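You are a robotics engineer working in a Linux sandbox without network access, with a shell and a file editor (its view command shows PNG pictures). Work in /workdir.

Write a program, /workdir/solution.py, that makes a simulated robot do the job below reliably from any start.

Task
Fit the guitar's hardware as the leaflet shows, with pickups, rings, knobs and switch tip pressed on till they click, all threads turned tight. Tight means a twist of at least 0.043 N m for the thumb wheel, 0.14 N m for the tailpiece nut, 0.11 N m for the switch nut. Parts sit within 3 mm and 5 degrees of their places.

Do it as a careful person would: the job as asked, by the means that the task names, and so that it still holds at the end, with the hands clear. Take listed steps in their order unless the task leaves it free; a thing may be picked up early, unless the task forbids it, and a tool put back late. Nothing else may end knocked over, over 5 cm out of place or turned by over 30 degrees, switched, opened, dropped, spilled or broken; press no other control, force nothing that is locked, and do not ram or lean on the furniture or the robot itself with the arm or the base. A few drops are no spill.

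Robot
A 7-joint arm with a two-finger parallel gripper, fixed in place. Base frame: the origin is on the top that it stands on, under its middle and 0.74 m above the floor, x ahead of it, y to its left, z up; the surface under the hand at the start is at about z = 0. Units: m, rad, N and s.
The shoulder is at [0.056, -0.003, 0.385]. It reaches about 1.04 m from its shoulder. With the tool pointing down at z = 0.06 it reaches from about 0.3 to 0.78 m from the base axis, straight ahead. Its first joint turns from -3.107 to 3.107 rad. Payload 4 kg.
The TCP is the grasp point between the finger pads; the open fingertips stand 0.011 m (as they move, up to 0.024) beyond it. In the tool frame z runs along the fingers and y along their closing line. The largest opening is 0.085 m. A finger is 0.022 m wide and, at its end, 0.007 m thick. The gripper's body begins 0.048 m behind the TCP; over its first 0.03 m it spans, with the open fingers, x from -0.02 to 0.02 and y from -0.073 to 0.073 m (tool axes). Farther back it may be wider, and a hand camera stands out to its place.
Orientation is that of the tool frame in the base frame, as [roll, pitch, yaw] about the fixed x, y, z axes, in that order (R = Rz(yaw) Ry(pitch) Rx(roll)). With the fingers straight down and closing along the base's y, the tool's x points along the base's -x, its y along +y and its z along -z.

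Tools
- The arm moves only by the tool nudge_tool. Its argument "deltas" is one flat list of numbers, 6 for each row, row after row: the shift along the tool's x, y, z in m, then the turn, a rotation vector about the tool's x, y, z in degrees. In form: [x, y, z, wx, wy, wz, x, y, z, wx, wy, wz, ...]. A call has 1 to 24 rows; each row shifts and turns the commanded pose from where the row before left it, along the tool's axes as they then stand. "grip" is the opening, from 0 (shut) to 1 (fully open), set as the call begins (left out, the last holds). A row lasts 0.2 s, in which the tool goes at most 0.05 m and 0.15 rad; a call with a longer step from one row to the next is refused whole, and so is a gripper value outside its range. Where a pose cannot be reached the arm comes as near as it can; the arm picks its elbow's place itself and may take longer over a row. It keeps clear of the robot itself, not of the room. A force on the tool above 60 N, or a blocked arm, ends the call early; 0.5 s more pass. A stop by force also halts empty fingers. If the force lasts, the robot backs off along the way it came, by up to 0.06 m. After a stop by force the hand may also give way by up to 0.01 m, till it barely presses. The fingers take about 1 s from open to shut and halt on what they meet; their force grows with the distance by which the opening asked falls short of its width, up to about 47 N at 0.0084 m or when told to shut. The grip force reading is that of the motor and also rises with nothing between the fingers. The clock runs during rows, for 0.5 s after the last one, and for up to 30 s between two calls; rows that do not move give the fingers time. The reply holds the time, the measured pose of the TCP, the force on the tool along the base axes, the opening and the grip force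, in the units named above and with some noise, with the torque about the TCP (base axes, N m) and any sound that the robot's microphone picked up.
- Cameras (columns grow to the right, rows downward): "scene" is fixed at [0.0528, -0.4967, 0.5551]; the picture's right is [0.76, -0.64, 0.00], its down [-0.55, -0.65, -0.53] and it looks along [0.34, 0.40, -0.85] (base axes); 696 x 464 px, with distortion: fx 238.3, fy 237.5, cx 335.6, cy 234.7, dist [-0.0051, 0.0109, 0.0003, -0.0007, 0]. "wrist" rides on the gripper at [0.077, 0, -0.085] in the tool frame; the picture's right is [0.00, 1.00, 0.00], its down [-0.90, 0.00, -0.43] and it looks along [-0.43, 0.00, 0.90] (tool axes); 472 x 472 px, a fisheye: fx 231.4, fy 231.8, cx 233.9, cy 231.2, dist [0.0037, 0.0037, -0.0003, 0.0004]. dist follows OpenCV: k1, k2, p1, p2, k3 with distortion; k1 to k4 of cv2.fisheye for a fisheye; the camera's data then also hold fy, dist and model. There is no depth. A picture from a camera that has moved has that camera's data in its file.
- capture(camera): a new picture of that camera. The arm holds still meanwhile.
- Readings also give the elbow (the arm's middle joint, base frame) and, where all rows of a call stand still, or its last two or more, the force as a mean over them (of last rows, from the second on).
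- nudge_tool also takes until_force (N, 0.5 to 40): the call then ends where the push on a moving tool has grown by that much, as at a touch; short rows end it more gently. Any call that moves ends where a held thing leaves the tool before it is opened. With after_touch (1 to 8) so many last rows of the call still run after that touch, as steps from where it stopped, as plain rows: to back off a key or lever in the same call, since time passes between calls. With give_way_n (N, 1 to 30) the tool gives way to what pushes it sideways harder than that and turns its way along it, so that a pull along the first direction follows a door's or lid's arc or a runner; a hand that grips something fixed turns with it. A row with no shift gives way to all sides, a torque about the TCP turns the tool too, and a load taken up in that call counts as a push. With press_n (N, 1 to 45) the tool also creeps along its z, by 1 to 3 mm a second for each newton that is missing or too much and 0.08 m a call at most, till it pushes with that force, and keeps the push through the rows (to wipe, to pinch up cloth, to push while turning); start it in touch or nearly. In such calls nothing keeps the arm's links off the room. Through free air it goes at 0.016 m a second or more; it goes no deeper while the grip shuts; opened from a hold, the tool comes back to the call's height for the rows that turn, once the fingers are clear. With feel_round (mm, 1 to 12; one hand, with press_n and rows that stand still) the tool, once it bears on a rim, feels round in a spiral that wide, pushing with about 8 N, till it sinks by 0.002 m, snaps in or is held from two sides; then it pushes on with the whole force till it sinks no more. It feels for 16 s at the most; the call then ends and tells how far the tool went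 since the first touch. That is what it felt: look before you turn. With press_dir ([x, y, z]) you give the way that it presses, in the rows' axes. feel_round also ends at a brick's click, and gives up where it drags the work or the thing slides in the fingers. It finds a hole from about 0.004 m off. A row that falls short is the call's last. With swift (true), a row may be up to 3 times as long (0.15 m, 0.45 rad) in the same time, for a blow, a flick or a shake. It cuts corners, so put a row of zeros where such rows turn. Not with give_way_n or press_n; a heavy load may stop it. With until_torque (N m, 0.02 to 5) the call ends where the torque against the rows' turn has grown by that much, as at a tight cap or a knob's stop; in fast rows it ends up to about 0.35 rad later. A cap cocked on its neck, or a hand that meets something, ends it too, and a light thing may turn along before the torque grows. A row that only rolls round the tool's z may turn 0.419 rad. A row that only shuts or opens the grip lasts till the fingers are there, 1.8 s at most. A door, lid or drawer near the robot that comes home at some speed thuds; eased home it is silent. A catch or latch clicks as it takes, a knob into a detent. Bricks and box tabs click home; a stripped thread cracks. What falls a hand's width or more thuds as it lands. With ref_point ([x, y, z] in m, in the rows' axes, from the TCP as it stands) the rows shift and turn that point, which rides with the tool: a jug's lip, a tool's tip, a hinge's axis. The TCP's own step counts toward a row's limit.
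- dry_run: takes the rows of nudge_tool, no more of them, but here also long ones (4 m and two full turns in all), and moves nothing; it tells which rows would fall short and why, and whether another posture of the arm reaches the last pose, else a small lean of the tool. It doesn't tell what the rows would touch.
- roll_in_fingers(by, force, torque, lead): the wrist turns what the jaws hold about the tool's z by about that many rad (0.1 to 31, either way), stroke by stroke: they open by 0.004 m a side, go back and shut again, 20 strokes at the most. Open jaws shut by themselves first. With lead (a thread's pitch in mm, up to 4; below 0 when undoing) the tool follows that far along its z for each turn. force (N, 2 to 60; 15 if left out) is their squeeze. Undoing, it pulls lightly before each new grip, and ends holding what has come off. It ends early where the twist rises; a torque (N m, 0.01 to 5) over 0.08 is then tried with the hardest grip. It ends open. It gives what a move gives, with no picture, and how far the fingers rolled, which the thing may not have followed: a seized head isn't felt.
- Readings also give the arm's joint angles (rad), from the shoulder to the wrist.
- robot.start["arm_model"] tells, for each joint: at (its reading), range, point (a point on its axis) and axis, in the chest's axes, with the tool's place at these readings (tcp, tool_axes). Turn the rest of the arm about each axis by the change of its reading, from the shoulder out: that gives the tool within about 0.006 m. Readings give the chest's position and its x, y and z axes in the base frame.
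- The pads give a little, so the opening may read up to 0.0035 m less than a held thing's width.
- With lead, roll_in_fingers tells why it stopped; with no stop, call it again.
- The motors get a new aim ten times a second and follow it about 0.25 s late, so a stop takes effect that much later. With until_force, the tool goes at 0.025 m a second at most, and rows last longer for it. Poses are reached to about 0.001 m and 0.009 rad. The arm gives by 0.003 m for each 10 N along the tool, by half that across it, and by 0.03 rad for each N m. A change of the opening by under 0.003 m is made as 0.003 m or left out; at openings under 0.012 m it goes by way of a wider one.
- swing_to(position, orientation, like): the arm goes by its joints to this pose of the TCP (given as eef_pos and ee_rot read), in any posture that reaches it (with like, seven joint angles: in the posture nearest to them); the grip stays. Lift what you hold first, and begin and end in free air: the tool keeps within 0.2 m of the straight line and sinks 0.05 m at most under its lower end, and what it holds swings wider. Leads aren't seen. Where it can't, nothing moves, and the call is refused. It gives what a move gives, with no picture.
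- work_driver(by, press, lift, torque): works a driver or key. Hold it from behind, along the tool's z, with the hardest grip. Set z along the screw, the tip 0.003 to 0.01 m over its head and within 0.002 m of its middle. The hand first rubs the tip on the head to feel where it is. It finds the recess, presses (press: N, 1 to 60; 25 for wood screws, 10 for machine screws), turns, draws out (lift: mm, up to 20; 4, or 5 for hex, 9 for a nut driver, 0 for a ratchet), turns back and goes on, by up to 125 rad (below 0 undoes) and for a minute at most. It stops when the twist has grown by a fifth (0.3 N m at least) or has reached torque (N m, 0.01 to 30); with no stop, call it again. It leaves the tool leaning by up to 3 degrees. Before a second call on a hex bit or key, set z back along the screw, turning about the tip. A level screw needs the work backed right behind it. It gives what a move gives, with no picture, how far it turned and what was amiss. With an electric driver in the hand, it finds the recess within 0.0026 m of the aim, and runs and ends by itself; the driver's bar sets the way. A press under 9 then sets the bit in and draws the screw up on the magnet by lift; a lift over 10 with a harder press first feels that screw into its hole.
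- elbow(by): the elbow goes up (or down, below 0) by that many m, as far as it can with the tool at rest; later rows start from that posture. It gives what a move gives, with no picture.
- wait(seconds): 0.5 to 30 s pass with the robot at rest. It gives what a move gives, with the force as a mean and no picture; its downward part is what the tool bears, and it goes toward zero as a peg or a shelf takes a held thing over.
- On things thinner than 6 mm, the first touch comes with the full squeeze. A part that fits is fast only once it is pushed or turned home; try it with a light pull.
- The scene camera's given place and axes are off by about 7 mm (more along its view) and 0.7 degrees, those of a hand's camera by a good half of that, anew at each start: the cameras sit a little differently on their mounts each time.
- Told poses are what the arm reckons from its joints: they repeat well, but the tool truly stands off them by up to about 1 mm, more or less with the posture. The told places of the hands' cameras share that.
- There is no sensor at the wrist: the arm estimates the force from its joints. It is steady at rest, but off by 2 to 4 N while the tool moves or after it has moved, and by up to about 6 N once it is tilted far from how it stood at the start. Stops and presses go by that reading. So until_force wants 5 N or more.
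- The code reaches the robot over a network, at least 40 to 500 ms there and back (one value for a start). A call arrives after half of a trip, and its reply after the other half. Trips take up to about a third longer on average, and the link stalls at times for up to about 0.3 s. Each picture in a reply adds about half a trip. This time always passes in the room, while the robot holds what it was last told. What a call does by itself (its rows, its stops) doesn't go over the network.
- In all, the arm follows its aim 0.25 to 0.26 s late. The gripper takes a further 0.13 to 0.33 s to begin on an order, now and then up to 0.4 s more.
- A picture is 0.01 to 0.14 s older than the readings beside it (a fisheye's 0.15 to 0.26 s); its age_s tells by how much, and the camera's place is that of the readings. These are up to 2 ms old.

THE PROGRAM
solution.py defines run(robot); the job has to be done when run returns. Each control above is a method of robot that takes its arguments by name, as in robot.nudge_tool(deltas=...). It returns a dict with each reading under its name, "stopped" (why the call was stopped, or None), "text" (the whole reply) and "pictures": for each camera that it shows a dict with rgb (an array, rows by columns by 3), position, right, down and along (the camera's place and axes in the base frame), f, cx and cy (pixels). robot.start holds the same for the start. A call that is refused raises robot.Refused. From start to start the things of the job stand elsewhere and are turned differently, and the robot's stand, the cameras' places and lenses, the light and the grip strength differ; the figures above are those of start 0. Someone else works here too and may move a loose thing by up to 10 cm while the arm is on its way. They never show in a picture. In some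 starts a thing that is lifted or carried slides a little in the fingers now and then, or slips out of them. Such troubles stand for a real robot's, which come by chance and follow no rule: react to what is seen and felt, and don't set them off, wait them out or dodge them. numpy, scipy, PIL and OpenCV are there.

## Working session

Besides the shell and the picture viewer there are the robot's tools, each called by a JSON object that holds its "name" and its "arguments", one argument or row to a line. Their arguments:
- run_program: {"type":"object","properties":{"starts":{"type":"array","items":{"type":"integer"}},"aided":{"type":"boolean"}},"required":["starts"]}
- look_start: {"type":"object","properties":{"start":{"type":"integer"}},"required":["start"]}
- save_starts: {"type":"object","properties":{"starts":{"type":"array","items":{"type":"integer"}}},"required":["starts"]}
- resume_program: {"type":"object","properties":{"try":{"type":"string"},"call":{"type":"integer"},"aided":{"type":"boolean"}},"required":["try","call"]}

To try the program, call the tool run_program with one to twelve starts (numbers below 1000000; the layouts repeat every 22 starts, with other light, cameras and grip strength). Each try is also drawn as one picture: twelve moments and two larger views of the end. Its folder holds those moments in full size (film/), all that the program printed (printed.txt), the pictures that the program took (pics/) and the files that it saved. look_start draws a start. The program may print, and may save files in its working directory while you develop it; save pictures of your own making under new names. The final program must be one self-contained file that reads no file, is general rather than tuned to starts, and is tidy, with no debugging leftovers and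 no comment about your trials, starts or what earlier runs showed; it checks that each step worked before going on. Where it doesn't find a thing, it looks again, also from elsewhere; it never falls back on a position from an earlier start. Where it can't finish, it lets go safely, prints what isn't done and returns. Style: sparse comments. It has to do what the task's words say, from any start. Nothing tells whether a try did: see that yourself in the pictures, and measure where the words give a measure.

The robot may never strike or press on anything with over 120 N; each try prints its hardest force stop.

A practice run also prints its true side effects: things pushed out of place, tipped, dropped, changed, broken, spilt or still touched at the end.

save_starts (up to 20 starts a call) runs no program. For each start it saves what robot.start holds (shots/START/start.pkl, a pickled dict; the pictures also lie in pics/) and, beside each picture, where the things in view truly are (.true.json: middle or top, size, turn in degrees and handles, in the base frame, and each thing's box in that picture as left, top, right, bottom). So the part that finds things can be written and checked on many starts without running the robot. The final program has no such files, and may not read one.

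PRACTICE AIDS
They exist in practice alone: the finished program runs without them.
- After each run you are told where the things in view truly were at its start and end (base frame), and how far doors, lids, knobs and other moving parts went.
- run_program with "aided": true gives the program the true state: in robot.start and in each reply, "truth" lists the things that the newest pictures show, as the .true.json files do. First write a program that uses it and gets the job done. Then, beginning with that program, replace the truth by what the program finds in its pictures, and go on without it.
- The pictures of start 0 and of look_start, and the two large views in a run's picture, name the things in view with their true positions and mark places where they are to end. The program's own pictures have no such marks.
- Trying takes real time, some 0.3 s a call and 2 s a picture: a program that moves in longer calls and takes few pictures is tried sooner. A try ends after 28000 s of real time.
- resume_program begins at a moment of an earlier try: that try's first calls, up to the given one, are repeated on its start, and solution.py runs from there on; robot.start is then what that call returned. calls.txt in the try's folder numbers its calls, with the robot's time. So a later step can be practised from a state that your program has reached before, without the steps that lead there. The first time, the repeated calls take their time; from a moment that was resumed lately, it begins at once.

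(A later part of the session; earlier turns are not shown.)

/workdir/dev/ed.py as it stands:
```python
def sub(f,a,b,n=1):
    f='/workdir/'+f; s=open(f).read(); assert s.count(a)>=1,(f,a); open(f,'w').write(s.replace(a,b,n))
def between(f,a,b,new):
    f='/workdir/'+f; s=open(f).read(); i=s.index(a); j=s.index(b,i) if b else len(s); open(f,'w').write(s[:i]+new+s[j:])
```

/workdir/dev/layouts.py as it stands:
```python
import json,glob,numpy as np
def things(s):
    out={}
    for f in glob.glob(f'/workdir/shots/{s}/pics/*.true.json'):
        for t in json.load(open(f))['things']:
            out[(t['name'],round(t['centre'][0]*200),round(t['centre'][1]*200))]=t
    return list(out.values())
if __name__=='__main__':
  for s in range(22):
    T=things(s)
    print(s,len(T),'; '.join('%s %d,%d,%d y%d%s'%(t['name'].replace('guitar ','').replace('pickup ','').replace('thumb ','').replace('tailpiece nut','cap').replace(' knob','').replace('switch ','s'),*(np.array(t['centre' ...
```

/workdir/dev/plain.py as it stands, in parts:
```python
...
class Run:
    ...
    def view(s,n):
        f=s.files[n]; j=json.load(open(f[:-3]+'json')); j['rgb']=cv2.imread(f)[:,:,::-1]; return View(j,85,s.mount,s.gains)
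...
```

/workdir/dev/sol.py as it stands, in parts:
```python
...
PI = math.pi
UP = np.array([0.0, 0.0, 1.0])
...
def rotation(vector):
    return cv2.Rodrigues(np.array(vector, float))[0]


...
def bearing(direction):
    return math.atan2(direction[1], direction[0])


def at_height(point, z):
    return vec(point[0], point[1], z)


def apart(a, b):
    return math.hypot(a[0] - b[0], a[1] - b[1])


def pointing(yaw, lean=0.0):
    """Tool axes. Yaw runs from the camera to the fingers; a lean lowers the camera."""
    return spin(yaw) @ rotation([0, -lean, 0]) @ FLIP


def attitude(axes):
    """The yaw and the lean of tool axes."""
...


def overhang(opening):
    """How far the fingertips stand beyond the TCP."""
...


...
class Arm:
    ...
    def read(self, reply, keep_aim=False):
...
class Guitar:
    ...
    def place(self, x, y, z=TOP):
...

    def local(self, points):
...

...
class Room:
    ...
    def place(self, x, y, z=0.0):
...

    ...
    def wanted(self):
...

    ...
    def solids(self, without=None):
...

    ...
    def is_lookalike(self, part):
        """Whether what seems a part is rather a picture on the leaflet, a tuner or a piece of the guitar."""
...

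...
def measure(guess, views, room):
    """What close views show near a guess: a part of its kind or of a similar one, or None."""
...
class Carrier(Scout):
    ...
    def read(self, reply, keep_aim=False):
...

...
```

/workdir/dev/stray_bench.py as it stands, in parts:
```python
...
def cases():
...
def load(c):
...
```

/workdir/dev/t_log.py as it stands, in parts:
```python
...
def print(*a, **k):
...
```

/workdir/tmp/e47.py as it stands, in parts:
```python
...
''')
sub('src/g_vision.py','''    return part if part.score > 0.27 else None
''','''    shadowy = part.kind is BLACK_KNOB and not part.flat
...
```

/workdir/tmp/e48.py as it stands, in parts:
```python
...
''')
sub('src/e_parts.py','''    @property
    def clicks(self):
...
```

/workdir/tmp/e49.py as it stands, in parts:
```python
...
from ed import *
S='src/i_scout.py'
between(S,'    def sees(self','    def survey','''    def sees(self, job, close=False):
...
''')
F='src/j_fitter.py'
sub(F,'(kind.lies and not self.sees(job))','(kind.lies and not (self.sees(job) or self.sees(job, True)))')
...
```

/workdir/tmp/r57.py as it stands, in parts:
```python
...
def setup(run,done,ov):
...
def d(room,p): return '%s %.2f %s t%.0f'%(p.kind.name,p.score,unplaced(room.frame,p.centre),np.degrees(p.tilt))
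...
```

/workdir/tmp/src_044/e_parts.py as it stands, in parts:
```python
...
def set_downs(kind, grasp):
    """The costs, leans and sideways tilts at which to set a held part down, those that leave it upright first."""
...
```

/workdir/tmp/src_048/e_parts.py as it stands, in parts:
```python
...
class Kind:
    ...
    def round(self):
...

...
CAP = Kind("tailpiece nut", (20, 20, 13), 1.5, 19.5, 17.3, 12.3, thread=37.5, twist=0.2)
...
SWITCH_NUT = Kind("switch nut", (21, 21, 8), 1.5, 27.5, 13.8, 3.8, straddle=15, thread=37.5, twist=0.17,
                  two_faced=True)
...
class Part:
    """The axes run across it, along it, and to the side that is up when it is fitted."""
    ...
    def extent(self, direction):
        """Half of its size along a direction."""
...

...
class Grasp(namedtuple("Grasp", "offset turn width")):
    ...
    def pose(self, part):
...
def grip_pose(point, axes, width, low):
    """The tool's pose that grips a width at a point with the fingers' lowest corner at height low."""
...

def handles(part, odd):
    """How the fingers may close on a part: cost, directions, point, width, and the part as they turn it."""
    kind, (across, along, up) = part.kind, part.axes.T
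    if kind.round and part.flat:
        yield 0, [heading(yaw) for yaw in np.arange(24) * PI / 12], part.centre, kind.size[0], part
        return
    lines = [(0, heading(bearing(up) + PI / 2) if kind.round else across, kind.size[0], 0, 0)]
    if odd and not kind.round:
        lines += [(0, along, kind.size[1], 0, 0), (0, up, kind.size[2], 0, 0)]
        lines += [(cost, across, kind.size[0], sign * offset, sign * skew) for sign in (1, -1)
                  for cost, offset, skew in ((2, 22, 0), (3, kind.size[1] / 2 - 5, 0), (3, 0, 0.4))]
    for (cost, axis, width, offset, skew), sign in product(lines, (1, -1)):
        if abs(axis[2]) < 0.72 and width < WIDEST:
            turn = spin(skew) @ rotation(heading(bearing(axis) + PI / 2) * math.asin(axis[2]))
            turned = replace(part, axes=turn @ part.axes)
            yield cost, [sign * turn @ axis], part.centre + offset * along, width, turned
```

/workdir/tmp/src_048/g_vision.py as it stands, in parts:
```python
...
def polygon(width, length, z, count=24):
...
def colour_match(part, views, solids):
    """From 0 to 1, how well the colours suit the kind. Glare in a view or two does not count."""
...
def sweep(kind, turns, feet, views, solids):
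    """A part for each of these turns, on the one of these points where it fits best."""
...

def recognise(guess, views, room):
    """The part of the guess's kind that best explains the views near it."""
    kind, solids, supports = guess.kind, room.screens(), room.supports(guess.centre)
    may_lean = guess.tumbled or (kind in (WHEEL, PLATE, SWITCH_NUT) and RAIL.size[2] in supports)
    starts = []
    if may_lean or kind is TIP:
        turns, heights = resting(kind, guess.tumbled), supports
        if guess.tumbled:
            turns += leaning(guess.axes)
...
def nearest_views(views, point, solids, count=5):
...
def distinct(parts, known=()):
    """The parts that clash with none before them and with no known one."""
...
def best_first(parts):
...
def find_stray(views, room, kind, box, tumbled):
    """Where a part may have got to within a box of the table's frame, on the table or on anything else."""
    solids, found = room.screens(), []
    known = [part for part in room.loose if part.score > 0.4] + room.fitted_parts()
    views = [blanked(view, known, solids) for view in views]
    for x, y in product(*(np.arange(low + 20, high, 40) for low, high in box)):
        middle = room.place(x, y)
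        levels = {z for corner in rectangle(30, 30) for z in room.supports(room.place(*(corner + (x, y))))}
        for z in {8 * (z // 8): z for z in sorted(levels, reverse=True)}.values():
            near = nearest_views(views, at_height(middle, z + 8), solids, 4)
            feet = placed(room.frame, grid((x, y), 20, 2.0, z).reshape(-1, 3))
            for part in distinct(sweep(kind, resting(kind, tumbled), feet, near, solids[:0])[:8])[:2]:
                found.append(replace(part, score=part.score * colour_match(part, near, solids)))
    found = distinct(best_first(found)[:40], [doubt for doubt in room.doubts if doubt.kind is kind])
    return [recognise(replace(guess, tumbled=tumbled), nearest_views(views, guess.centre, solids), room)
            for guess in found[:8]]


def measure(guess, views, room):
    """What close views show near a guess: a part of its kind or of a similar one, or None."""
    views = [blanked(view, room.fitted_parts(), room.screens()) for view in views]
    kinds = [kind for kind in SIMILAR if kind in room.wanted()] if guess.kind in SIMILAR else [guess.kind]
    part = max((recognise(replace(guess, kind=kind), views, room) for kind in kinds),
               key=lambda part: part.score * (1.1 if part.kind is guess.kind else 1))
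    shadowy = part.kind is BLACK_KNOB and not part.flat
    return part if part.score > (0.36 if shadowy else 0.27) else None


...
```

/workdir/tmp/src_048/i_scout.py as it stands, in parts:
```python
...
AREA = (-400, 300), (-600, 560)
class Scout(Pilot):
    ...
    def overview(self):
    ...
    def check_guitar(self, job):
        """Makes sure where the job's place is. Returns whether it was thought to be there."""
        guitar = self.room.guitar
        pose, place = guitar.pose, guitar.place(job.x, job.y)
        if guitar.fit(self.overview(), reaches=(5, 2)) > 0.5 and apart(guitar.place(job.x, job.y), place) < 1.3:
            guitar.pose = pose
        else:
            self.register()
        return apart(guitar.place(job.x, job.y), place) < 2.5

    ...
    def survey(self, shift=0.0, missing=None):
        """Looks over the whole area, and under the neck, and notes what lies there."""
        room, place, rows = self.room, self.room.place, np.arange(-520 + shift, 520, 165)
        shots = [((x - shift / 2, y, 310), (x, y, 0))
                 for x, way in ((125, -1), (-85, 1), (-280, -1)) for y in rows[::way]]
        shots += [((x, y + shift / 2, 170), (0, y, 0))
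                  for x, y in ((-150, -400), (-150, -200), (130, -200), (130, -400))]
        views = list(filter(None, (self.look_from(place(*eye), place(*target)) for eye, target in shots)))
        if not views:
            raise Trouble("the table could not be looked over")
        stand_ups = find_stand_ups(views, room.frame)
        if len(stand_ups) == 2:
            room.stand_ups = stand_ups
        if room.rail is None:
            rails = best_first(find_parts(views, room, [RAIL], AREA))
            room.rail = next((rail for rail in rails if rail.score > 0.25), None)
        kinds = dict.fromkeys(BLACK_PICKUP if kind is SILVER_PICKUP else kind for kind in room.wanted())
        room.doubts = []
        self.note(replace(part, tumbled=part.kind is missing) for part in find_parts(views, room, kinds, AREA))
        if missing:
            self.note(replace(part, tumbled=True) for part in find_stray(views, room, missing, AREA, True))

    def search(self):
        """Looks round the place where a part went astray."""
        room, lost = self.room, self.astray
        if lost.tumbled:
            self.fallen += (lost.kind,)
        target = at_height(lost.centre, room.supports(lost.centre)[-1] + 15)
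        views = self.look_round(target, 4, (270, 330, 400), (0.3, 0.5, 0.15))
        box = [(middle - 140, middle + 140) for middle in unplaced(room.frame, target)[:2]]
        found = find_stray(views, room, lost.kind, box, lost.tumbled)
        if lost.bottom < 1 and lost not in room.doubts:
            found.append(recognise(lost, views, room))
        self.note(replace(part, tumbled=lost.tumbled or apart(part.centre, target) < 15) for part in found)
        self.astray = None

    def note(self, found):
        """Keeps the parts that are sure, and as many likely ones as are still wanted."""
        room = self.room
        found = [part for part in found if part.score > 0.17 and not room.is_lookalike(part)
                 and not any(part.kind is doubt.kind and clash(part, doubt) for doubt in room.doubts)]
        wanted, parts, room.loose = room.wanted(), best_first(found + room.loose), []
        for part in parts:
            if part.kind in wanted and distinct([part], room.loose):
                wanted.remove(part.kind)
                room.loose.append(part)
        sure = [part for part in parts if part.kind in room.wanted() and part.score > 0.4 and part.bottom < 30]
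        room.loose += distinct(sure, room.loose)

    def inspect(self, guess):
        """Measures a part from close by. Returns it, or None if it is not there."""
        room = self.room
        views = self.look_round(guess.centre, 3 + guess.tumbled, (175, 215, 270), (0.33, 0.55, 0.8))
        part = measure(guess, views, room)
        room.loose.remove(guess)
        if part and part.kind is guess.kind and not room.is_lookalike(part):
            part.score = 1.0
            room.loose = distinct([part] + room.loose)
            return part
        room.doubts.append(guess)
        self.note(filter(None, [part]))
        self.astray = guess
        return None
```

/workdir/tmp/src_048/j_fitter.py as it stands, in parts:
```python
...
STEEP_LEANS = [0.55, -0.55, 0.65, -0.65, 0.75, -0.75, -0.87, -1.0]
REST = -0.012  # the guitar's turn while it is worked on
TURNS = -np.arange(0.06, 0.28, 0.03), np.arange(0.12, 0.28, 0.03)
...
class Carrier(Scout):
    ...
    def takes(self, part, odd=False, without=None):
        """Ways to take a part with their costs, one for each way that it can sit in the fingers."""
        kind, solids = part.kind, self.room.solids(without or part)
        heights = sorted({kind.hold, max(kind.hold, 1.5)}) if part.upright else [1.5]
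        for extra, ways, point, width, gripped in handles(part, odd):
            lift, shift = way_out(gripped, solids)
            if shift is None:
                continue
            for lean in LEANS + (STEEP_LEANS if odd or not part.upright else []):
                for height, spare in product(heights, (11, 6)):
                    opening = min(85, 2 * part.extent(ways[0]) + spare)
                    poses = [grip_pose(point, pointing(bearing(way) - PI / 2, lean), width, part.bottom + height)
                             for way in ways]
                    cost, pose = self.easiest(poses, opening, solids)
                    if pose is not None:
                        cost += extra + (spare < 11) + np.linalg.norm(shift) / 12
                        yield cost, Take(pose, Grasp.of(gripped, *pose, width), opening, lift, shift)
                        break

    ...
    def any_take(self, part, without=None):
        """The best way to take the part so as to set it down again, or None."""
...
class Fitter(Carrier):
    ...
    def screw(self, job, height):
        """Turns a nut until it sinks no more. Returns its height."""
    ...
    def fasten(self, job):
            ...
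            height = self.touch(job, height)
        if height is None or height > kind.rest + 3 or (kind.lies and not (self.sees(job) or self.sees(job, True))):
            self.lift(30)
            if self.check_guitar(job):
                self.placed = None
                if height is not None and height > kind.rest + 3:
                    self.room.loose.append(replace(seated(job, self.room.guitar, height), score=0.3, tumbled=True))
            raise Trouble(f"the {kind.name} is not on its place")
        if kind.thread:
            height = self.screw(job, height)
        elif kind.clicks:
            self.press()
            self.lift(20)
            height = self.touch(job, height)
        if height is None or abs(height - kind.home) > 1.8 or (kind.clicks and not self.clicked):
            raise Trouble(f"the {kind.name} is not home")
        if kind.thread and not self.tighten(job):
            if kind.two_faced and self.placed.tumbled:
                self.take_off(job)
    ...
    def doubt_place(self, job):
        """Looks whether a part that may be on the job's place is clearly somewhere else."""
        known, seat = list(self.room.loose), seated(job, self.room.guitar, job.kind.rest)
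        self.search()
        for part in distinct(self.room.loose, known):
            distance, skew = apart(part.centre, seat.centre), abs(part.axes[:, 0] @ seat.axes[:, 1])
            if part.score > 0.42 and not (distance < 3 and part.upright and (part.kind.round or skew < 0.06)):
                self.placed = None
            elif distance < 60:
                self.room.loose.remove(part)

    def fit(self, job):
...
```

```bash
cd /workdir; python - <<'EOF'
import sys; sys.path.insert(0,'dev')
from ed import *
sub('src/e_parts.py','''def handles(part, odd):''','''def finger_places(part, odd, lean):
    """The fingertips' heights over a part's underside and their shifts off its middle, with costs."""
    places = [(0, height, 0) for height in (sorted({part.kind.hold, max(part.kind.hold, 1.5)})
                                            if part.upright else [1.5])]
    if odd and part.tumbled:
        places += [(4, 1.5, aside) for aside in (6, -6) if abs(lean) < 0.15] + [(4.5, part.extent(UP) - 1, 0)]
    return places


def handles(part, odd):''')
sub('src/j_fitter.py','''        kind, solids = part.kind, self.room.solids(without or part)
        heights = sorted({kind.hold, max(kind.hold, 1.5)}) if part.upright else [1.5]
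''','''        solids = self.room.solids(without or part)
''')
sub('src/j_fitter.py','''                for height, spare in product(heights, (11, 6)):
                    opening = min(85, 2 * part.extent(ways[0]) + spare)
                    poses = [grip_pose(point, pointing(bearing(way) - PI / 2, lean), width, part.bottom + height)
                             for way in ways]
''','''                for (risk, height, aside), spare in product(finger_places(part, odd, lean), (11, 6)):
                    opening = min(85, 2 * part.extent(ways[0]) + spare)
                    poses = [grip_pose(point + aside * np.cross(way, UP), pointing(bearing(way) - PI / 2, lean),
                                       width, part.bottom + height) for way in ways]
''')
sub('src/j_fitter.py','cost += extra + (spare < 11)','cost += extra + risk + (spare < 11)')
sub('src/j_fitter.py','''            if part.score > 0.42 and not (distance < 3 and part.upright and (part.kind.round or skew < 0.06)):
''','''            straight = part.tilt < 0.6 if part.kind.round else part.upright and skew < 0.06
            if part.score > 0.42 and not (distance < 3 and straight):
''')
sub('src/j_fitter.py','''        if kind.thread:
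            height = self.screw(job, height)''','''        if kind.thread:
            self.astray = None
            height = self.screw(job, height)''')
sub('src/j_fitter.py','REST = -0.012','REST = -0.013')
sub('src/i_scout.py','''        if guitar.fit(self.overview(), reaches=(5, 2)) > 0.5 and apart(guitar.place(job.x, job.y), place) < 1.3:
''','''        seen = guitar.fit(self.overview(), reaches=(5, 2)) > 0.5
        if seen and apart(guitar.place(job.x, job.y), place) < 1.3 and guitar.pose[2] < pose[2] + 0.0022:
''')
EOF
python dev/build.py; cat > tmp/r62.py <<'EOF'
import sys; sys.path.insert(0,'/workdir/tmp')
from r57 import *
def show(f,p):
    t0=time.time(); f.room.loose.append(p); t=f.any_take(p); f.room.loose.remove(p)
    print(d(f.room,p),'->',t and (f.room.guitar.local(t.pose[0]+t.pose[1][:,2]*overhang(t.grasp.width)),np.degrees(attitude(t.pose[1])),t.grasp.offset,t.opening,[np.round(x,2) for x in set_downs(p.kind,t.grasp)[0]]),'%.1fs'%(time.time()-t0))
r=setup('048_start91',11,1317); room=r.room; f=r.f
g=Part(SWITCH_NUT,room.place(31.8,-75.9,52.8),rotation([0,.68,0]),1,True)
for ns in ((1332,1336,1340,1344),(1356,1359,1363,1368)):
    p=measure(g,[r.view(n) for n in ns],room); print(room.guitar.local(p.centre),p.axes[:,2]*10); show(f,p)
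r=setup('048_start103',4,673); room=r.room; f=r.f
p=measure(Part(CAP,room.place(2.7,-315,62),np.eye(3),1,True),[r.view(n) for n in (691,694,697,700)],room); show(f,p)
EOF
python tmp/r62.py; cat tmp/a.txt tmp/b.txt
```

```text
[ 35.5 -75.6  53.4] [ 6.3 -0.   7.8]
switch nut 0.45 [ 32.  -76.5  53.4] t39 -> (array([ 26.4, -75.8,  57.2]), array([-180.2,   25.8]), array([ 9.9,  0. , 23.5]), np.float64(32.0), [np.float64(0.56), np.float64(-0.2), np.float64(5.19)]) 0.3s
[ 35.5 -75.7  53.5] [6. 0. 8.]
switch nut 0.49 [ 32.  -76.6  53.5] t37 -> (array([ 26.4, -75.9,  57.3]), array([-180. ,   25.8]), array([ 9.9,  0. , 23.5]), np.float64(31.999999999999996), [np.float64(0.42), np.float64(-0.2), np.float64(5.19)]) 0.3s
tailpiece nut 0.35 [   3.8 -315.6   60.8] t10 -> (array([   3.9, -315.4,   59.8]), array([-251.1,   -0. ]), array([ 0. ,  0. , 23.1]), np.float64(31.000000000000004), [np.float64(0.37), np.float64(0.15), np.float64(6.72)]) 0.2s
```

```bash
cd /workdir; python - <<'EOF'
import sys; sys.path.insert(0,'dev')
from ed import *
between('src/e_parts.py','def finger_places','def handles','''def finger_places(part, odd, lean):
    """Costs, heights of the fingertips over a part's underside, and shifts of the pads off its middle."""
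    hold, middle = part.kind.hold, part.extent(UP)
    places = [(0, height, 0) for height in (sorted({hold, max(hold, 1.5)}) if part.upright else [1.5])]
    if odd and part.tumbled:
        places += [(3, max(middle - 3.5, 2.5), 0)]
        places += [(3, 1.5, 6), (3, 1.5, -6), (6, middle - 1, 0)] if abs(lean) < 0.15 else []
    return places


''')
EOF
python dev/build.py; python tmp/r62.py; cat tmp/a.txt tmp/b.txt
```

```text
[ 35.5 -75.6  53.4] [ 6.3 -0.   7.8]
switch nut 0.45 [ 32.  -76.5  53.4] t39 -> (array([ 27.9, -75.8,  55.7]), array([-180.2,   31.5]), array([ 7.7,  0. , 22. ]), np.float64(32.0), [np.float64(0.39), np.float64(-0.1), np.float64(4.4)]) 0.2s
[ 35.5 -75.7  53.5] [6. 0. 8.]
switch nut 0.49 [ 32.  -76.6  53.5] t37 -> (array([ 27.9, -75.9,  55.8]), array([-180. ,   31.5]), array([ 7.7,  0. , 22. ]), np.float64(31.999999999999996), [np.float64(0.21), np.float64(-0.1), np.float64(4.4)]) 0.2s
tailpiece nut 0.35 [   3.8 -315.6   60.8] t10 -> (array([   3.9, -315.4,   57.3]), array([-251.1,   -0. ]), array([ 0. ,  0. , 20.6]), np.float64(31.000000000000004), [np.float64(0.37), np.float64(0.15), np.float64(6.72)]) 0.2s
```

```bash
cd /workdir; cat tmp/a.txt tmp/b.txt; cat > tmp/r63.py <<'EOF'
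import sys,pickle,numpy as np
np.set_printoptions(precision=2,suppress=True,linewidth=200)
R=sorted(sum((pickle.load(open(f'/workdir/tmp/stray_{p}.pkl','rb')) for p in (0,1)),[]),key=lambda r:r[0])
def istrue(c,T,tol): return any(np.hypot(*(c-t)[:2])<tol for t in T)
def rank(items,T):
    seen=[]
    for s,c in sorted(items,key=lambda a:-a[0]):
        if istrue(c,T,9): return len(seen),s
        if not any(np.hypot(*(c-o)[:2])<12 for o in seen): seen.append(c)
    return 99,0
def second(items,T): return max([s for s,c in items if not istrue(c,T,25)] or [0])
for i,c,T,s1,s2 in R:
    a=[rank([((s-w*x)*m,p) for p,s,m,x in s1],T)[0] for w in (0,.6,1)]
    b=[]
    for w,fl in ((0,0),(.6,0),(.6,1)):
        it=[(s*(1-w*max(0,x)/max(own,.05))*(0.6 if fl and (g>4 or bot<-1.5) else 1),p) for g0,p,s,own,x,g,bot,tilt,look in s2 if not look]
        r=rank(it,T); b.append('%d %.2f/%.2f'%(r[0],r[1],second(it,T)))
    tr=[(round(x/max(own,.05),2),round(g,1)) for g0,p,s,own,x,g,bot,tilt,look in s2 if istrue(p,T,9)][:1]
    if max(a)>0 or any(not x.startswith('0') for x in b) or c['run'].startswith('048') or (tr and (tr[0][0]>.5 or tr[0][1]>4)): print(c['run'][-11:],c['kind'],'t%d'%c['true'][0][1],a,' | '.join(b),[tuple(map(float,t)) for t in tr])
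print(len(R))
EOF
python tmp/r63.py
```

```text
69
69
044_start45 switch nut t180 [4, 0, 0] 1 0.27/0.32 | 0 0.27/0.15 | 0 0.27/0.13 [(0.0, -1.0)]
044_start46 switch nut t0 [30, 1, 0] 7 0.18/0.33 | 0 0.18/0.13 | 3 0.11/0.12 [(-0.02, 7.6)]
044_start52 tailpiece nut t0 [22, 8, 1] 99 0.00/0.25 | 99 0.00/0.17 | 99 0.00/0.13 []
044_start52 black knob t0 [0, 0, 0] 0 0.62/0.35 | 0 0.62/0.21 | 0 0.37/0.15 [(-0.01, 5.5)]
044_start57 bridge t0 [0, 0, 0] 0 0.51/0.11 | 0 0.45/0.07 | 0 0.27/0.07 [(0.19, 7.5)]
044_start57 gold knob t23 [0, 0, 0] 0 0.59/0.01 | 0 0.57/0.00 | 0 0.34/0.00 [(0.05, 5.7)]
044_start57 black knob t0 [0, 0, 0] 0 0.51/0.28 | 0 0.51/0.17 | 0 0.30/0.10 [(-0.08, 5.2)]
044_start58 tailpiece t143 [0, 0, 0] 0 0.41/0.30 | 0 0.38/0.21 | 0 0.23/0.21 [(0.12, 8.1)]
044_start58 bridge t5 [26, 24, 22] 99 0.00/0.23 | 99 0.00/0.20 | 99 0.00/0.20 []
044_start58 silver pickup t25 [0, 0, 0] 99 0.00/0.30 | 99 0.00/0.22 | 99 0.00/0.15 []
044_start58 switch tip t90 [0, 0, 0] 99 0.00/0.14 | 99 0.00/0.10 | 99 0.00/0.10 [(0.36, 46.2)]
044_start60 switch nut t0 [43, 3, 0] 8 0.12/0.32 | 5 0.11/0.15 | 3 0.11/0.13 [(0.11, -0.3)]
044_start61 tailpiece nut t0 [26, 7, 1] 9 0.14/0.36 | 3 0.12/0.14 | 3 0.12/0.14 [(0.29, 1.5)]
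044_start61 silver pickup t29 [0, 0, 0] 0 0.34/0.17 | 0 0.30/0.13 | 0 0.18/0.09 [(0.18, 28.1)]
044_start61 black knob t0 [0, 0, 0] 0 0.60/0.32 | 0 0.58/0.14 | 0 0.35/0.14 [(0.06, 4.7)]
048_start91 switch nut t40 [0, 0, 0] 0 0.34/0.33 | 0 0.33/0.15 | 0 0.33/0.15 [(0.05, -0.1)]
048_start91 switch nut t90 [4, 0, 0] 5 0.30/0.47 | 0 0.25/0.19 | 0 0.25/0.15 [(0.27, 0.0)]
048_start91 switch nut t90 [10, 0, 0] 0 0.28/0.28 | 0 0.25/0.13 | 0 0.25/0.13 [(0.19, -0.3)]
048_start91 switch nut t90 [26, 0, 0] 2 0.29/0.49 | 0 0.21/0.20 | 0 0.21/0.20 [(0.45, 0.0)]
48_start103 tailpiece nut t0 [0, 0, 0] 2 0.31/0.32 | 0 0.25/0.14 | 0 0.25/0.14 [(0.31, 0.0)]
48_start103 tailpiece nut t0 [0, 0, 0] 0 0.39/0.34 | 0 0.32/0.17 | 0 0.32/0.17 [(0.28, 0.0)]
69
```

```bash
cd /workdir; cat > tmp/r64.py <<'EOF'
exec(open('/workdir/tmp/r63.py').read().split('for i,c,T')[0])
for a,b in ((1,0),(1,.6),(1,.9),(1.1,1),(1.2,1),(1.2,.9),(1.15,1.1)):
    f=lambda x,s:np.clip(a-b*x/max(s,.05),.1,1)
    r1=[rank([(s*f(x,s)*m,p) for p,s,m,x in s1],T)[0] for i,c,T,s1,s2 in R]
    its=[([(s*f(x,own),p) for g0,p,s,own,x,g,bot,tilt,look in s2 if not look],T) for i,c,T,s1,s2 in R]
    r2=[rank(*it) for it in its]; fp=[second(*it) for it in its]
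    print(a,b,'stage1 >0',sorted(x for x in r1 if x),'| stage2',sorted(x[0] for x in r2 if x[0]),'true>.17',sum(x[1]>.17 for x in r2),'>.42',sum(x[1]>.42 for x in r2),'fp>.17',sum(x>.17 for x in fp))
for i,c,T,s1,s2 in R:
    it=[(s,p) for g0,p,s,own,x,g,bot,tilt,look in s2 if not look]
    if rank(it,T)[1]<.2: print(c['run'],c['kind'],c['calls'],[(t[0].round(),t[1]) for t in c['true']],rank(it,T))
EOF
python tmp/r64.py
```

```text
1 0 stage1 >0 [4, 4, 10, 22, 26, 26, 26, 30, 43] | stage2 [1, 2, 2, 5, 7, 8, 9, 99, 99, 99, 99] true>.17 63 >.42 46 fp>.17 57
1 0.6 stage1 >0 [1, 3, 7, 8, 24] | stage2 [3, 5, 99, 99, 99, 99] true>.17 63 >.42 43 fp>.17 23
1 0.9 stage1 >0 [1, 2, 22] | stage2 [99, 99, 99, 99] true>.17 63 >.42 40 fp>.17 7
1.1 1 stage1 >0 [1, 1, 22] | stage2 [99, 99, 99, 99] true>.17 63 >.42 44 fp>.17 11
1.2 1 stage1 >0 [1, 1, 2, 22] | stage2 [99, 99, 99, 99] true>.17 63 >.42 46 fp>.17 17
1.2 0.9 stage1 >0 [1, 1, 3, 22] | stage2 [3, 99, 99, 99, 99] true>.17 63 >.42 46 fp>.17 22
1.15 1.1 stage1 >0 [1, 1, 22] | stage2 [99, 99, 99, 99] true>.17 63 >.42 44 fp>.17 12
044_start46 switch nut [1709, 1712, 1715, 1718] [(array([ 381., -124.,   61.]), 0)] (7, np.float64(0.18249066120894497))
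044_start52 tailpiece nut [759, 762, 766, 770] [(array([373.,  52.,  62.]), 0)] (99, 0)
044_start58 bridge [5150, 5153, 5157, 5162] [(array([300.,  72.,  57.]), 5)] (99, 0)
044_start58 silver pickup [6183, 6186, 6190, 6194] [(array([336., -74.,  48.]), 25)] (99, 0)
044_start58 switch tip [6913, 6916, 6919, 6922] [(array([ 286., -605.,   52.]), 90)] (99, 0)
044_start60 switch nut [2856, 2859, 2862, 2866] [(array([384., -74.,  61.]), 0)] (8, np.float64(0.12099639205498643))
044_start61 tailpiece nut [862, 865, 869, 873] [(array([259., 217.,  67.]), 0)] (9, np.float64(0.1408462879391266))
```

```bash
cd /workdir; python - <<'EOF'
import sys; sys.path.insert(0,'dev')
from ed import *
sub('src/g_vision.py','''def recognise(guess, views, room):''','''def singled_out(part, views, solids):
    """The part with a lower score if it would also fit a little way off, as it does on a line or a pattern."""
    foot, reach = at_height(part.centre, part.bottom), 1.4 * max(part.kind.size)
    here, beside = (sweep(part.kind, [part.axes], feet, views, solids)[0].score
                    for feet in (foot[None], foot + polygon(reach, reach, 0, 32)))
    return replace(part, score=part.score * np.clip(1.15 - 1.1 * beside / max(here, 0.05), 0.1, 1))


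def recognise(guess, views, room):''')
between('src/g_vision.py','                found.append(replace(part, score=part.score * colour_match(part, near','def measure','''                part.score *= colour_match(part, near, solids)
                found.append(singled_out(part, near, solids[:0]))
    for guess in distinct(best_first(found)[:40], [doubt for doubt in room.doubts if doubt.kind is kind])[:8]:
        near = nearest_views(views, guess.centre, solids)
        yield singled_out(recognise(replace(guess, tumbled=tumbled), near, room), near, solids)


''')
sub('src/i_scout.py','''            self.note(replace(part, tumbled=True) for part in find_stray(views, room, missing, AREA, True))''',
'''            self.note(find_stray(views, room, missing, AREA, True), spare=[missing] * 2)''')
sub('src/i_scout.py','''        found = find_stray(views, room, lost.kind, box, lost.tumbled)''','''        found = list(find_stray(views, room, lost.kind, box, lost.tumbled))''')
sub('src/i_scout.py','''    def note(self, found):
        """Keeps the parts that are sure, and as many likely ones as are still wanted."""''','''    def note(self, found, spare=()):
        """Keeps the parts that are sure, and likely ones for the kinds that are still wanted or spare."""''')
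sub('src/i_scout.py','''wanted, parts, room.loose = room.wanted(), best_first''','''wanted, parts, room.loose = [*room.wanted(), *spare], best_first''')
sub('src/i_scout.py','''            room.loose = distinct([part] + room.loose)
            return part''','''            room.loose = distinct([part] + room.loose)
            self.note([])
            return part''')
EOF
sed -n '/^def find_stray/,/^def measure/p' src/g_vision.py; grep -n "tumbled" src/g_vision.py | head -30; python dev/build.py; cat > tmp/r65.py <<'EOF'
import sys; sys.path.insert(0,'/workdir/dev')
from stray_bench import *
C=cases()
for c in (C[-6:]+C[:-6:9])[int(sys.argv[1])::2]:
    V,room,kind,box,T=load(c); t=time.time()
    F=best_first(p for p in find_stray(V,room,kind,box,True) if not room.is_lookalike(p))
    print(c['run'],kind.name,'%.0fs'%(time.time()-t),' '.join('%.2f%s'%(p.score,'T'*any(apart(p.centre,x)<9 for x in T)+'?'*(not p.tumbled)) for p in F),flush=True)
EOF
export OMP_NUM_THREADS=1 OPENBLAS_NUM_THREADS=1; (python tmp/r65.py 0 > tmp/a.txt 2>&1 & python tmp/r65.py 1 > tmp/b.txt 2>&1; wait); cat tmp/a.txt tmp/b.txt
```

```text
def find_stray(views, room, kind, box, tumbled):
    """Where a part may have got to within a box of the table's frame, on the table or on anything else."""
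    solids, found = room.screens(), []
    known = [part for part in room.loose if part.score > 0.4] + room.fitted_parts()
    views = [blanked(view, known, solids) for view in views]
    for x, y in product(*(np.arange(low + 20, high, 40) for low, high in box)):
        middle = room.place(x, y)
        levels = {z for corner in rectangle(30, 30) for z in room.supports(room.place(*(corner + (x, y))))}
        for z in {8 * (z // 8): z for z in sorted(levels, reverse=True)}.values():
            near = nearest_views(views, at_height(middle, z + 8), solids, 4)
            feet = placed(room.frame, grid((x, y), 20, 2.0, z).reshape(-1, 3))
            for part in distinct(sweep(kind, resting(kind, tumbled), feet, near, solids[:0])[:8])[:2]:
                part.score *= colour_match(part, near, solids)
                found.append(singled_out(part, near, solids[:0]))
    for guess in distinct(best_first(found)[:40], [doubt for doubt in room.doubts if doubt.kind is kind])[:8]:
        near = nearest_views(views, guess.centre, solids)
        yield singled_out(recognise(replace(guess, tumbled=tumbled), near, room), near, solids)


def measure(guess, views, room):
181:    if part.tumbled and abs(contrast) < 0.09:
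186:def resting(kind, tumbled):
189:    faces = [0.0, PI] if tumbled and not kind.two_faced else [0.0]
191:    if kind is TIP or (tumbled and kind.size[2] > kind.size[0] / 4):
239:    may_lean = guess.tumbled or (kind in (WHEEL, PLATE, SWITCH_NUT) and RAIL.size[2] in supports)
242:        turns, heights = resting(kind, guess.tumbled), supports
243:        if guess.tumbled:
260:    for part in fits if guess.tumbled and kind in SIMILAR else ():
263:    if kind is BRIDGE and guess.tumbled:
270:    part.tumbled = guess.tumbled
332:    if one.kind is not other.kind and any(part.tumbled and not part.flat for part in (one, other)):
364:def find_stray(views, room, kind, box, tumbled):
375:            for part in distinct(sweep(kind, resting(kind, tumbled), feet, near, solids[:0])[:8])[:2]:
380:        yield singled_out(recognise(replace(guess, tumbled=tumbled), near, room), near, solids)
048_start91 switch nut 10s 0.34T 0.07 0.06 0.06 0.05
048_start91 switch nut 40s 0.27T 0.10 0.05 0.03
048_start103 tailpiece nut 39s 0.25T 0.12 0.07
043_start27 pickup ring 26s 0.26T 0.04 0.03 0.01 0.00
044_start51 switch nut 10s 0.46T 0.06 0.04 0.03 0.03 0.02
044_start57 black knob 11s 0.51T 0.13 0.07 0.03 0.02 0.02 0.02 0.01
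044_start61 tailpiece nut 10s 0.12T 0.09 0.08 0.06 0.06 0.04 0.02 0.02
048_start91 switch nut 38s 0.26T 0.13 0.11 0.10 0.06
048_start91 switch nut 41s 0.19T 0.07 0.04 0.04 0.03
048_start103 tailpiece nut 9s 0.33T 0.12 0.12 0.09 0.08 0.08 0.06 0.06
044_start44 gold knob 12s 0.47T 0.02 0.01 0.00 0.00 0.00 0.00 0.00
044_start54 tailpiece nut 10s 0.48T 0.12 0.08 0.08 0.07 0.05 0.02
044_start58 black knob 13s 0.56T 0.12 0.11 0.06 0.06 0.03 0.03
```

```bash
cd /workdir; cat dev/fuzz.py | cut -c1-240; sed -n 40,90p dev/reg_plan.py | cut -c1-220
```

```text
"""planning-only: a part lands somewhere along its way; can it be fetched?  python fuzz.py SEED N"""
import sys; sys.path.insert(0,'/workdir/dev')
from reg_plan import *
class F2(Fake):
    def send(s,rows,**k): pass
    def lower(s,z,step=2):
        s.go(at_height(s.tcp,z+4*s.dragging),s.axes); return not s.dragging
    dragging=0
    def drag(s,part):
        s.dragging=1; c=part.centre; t=time.time()
        try: r=super().drag(part)
        finally: s.dragging=0
        s.out.append('drag(%s %.0fs)'%(r and (part.centre-c)[:2].round().tolist(),time.time()-t)); return r
def case(seed):
    rng=np.random.default_rng(seed); n=int(rng.integers(22)); f=F2(n); j=int(rng.integers(17)); room=f.room
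    for job in JOBS[:j]:
        p=[p for p in room.loose if p.kind is job.kind]
        if p: room.loose.remove(p[0])
        room.fitted.append(job)
    job=JOBS[j]; p=[p for p in room.loose if p.kind is job.kind]
    if not p: return None
    src=p[0].centre
    for q in p: room.loose.remove(q)
    f.others=p[1:]; seat=room.guitar.place(job.x,job.y)
    for _ in range(200):
        a,b=f.chain.polar(src,pointing(0)),f.chain.polar(seat,pointing(0)); w=min(1,rng.uniform(0,1.2))
        c=f.chain.from_polar(*(a+w*(b-a)))[0]+np.r_[rng.normal(size=2)*30,0]
        ways=resting(job.kind,False) if rng.random()<.6 else resting(job.kind,True)
        ax=spin(rng.uniform(0,7))@ways[rng.integers(len(ways))]; z=room.supports(c)[int(rng.random()<.5)*-1]
        part=Part(job.kind,c,ax,1,True); part.centre=at_height(c,z+part.extent(UP))
        S=room.solids(); top=z+2*part.extent(UP); W=S[(S[:,7]>z+1)&(S[:,6]<top)]
        pts=placed(vec(*part.solid()[:3]),np.vstack([polygon(*2*vec(*part.solid()[3:5]),top)*[k,m,1] for k,m in((1,1),(0,1),(1,0),(0,0),(1,.5))]))
        if gaps(pts,W).min()>0: break
    else: return None
    room.loose.append(part); where=unplaced(room.frame,part.centre).round(); tilt=np.degrees(part.tilt); f.out=[]; t=time.time()
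    f.go(at_height(f.chain.shoulder+330*heading(-.3),200),pointing(PI-.3))
    try: f.fetch(job); ok=True
    except Trouble as e: ok=False; f.out.append(str(e))
    return ok,'seed %d layout %d job %d %s %s t%.0f %.0fs %s'%(seed,n,j,job.kind.name,where,tilt,time.time()-t,' '.join(f.out)),f
if __name__=='__main__':
    a,n=map(int,sys.argv[1:3]); res=[]
    for seed in range(a,a+n):
        r=case(seed)
        if r:
            res.append(r[0])
            if not r[0] or 'drag' in r[1] or r[1].count('down')>2: print('ok  ' if r[0] else 'FAIL',r[1],flush=True)
    print(sum(res),len(res))
        v=R(); v.place=s.tcp+s.axes@CAMERA; return v
    def register(s): pass
    def check_guitar(s,job): assert s.look_from(s.room.guitar.place(45,90,300),s.room.guitar.place(45,90))
    def survey(s,*a): raise Impasse('survey')
    def inspect(s,g):
        s.grip(85); V=s.look_round(g.centre,3,(175,215,270),(0.33,0.55,0.8))
        n=sum(not hidden(s.room.screens(),v.place,g.centre[None])[0] for v in V)
        if n<3: s.out.append('views%d/%d'%(n,len(V)))
        return g
    def pick(s,part,take):
        sh=np.linalg.norm(take.shift); l=np.degrees(attitude(take.pose[1])[1])
        if sh or abs(l)>27 or apart(take.pose[0]+take.pose[1][:,2]*20,part.centre)>18 or take.grasp.width!=part.kind.size[0]: s.out.append('pick(l%.0f sh%.0f w%.0f)'%(l,sh,take.grasp.width))
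        g=s.grip; s.grip=lambda w: setattr(s,'opening',max(w,take.grasp.width)); s.squeeze=30
        try: super().pick(part,take)
        finally: del s.grip
    def put_down(s,job=None): super().put_down(job); s.out.append('down(%.0f%s)'%(np.degrees(s.room.loose[-1].tilt),' tilt%.0f'%np.degrees(math.asin(s.axes[2,1])) if abs(s.axes[2,1])>.1 else ''))
    def push_neck(s,turn,pull):
        if abs(s.room.guitar.pose[2]+turn-s.room.frame[2])>.02: s.out.append('turn%.0f'%np.degrees(s.room.guitar.pose[2]+turn-s.room.frame[2]))
        super().push_neck(turn,pull)
    def fasten(s,job):
        s.touch(job,job.kind.catch); s.lift(20)
        if job.kind.thread:
            s.reach_nut(job,(1.05,0,-1.05),(0,.18,.27,.36)); s.lift(30)
            for yaw in (0,.5,-.4,.9,.25,-.8): s.reach_nut(job,(yaw,yaw-.5),(0,.04,.1,.18,.27,.36)); s.lift(30)
if __name__=='__main__':
  for n in map(int,sys.argv[1:]):
    t=time.time(); f=Fake(n); res=[]
    for job in JOBS:
        f.out=[]
        if any(p.kind is job.kind for p in f.room.loose):
            try: f.fit(job); f.turn_guitar()
            except Trouble as e: f.out.append('FAIL '+str(e)); f.held=f.load=f.placed=None; f.lift(60)
        if job not in f.room.fitted: f.room.fitted.append(job)
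        if f.out: res.append(job.kind.name+': '+' '.join(f.out))
    print(n,'%.0fs'%(time.time()-t),' | '.join(res),flush=True)
```

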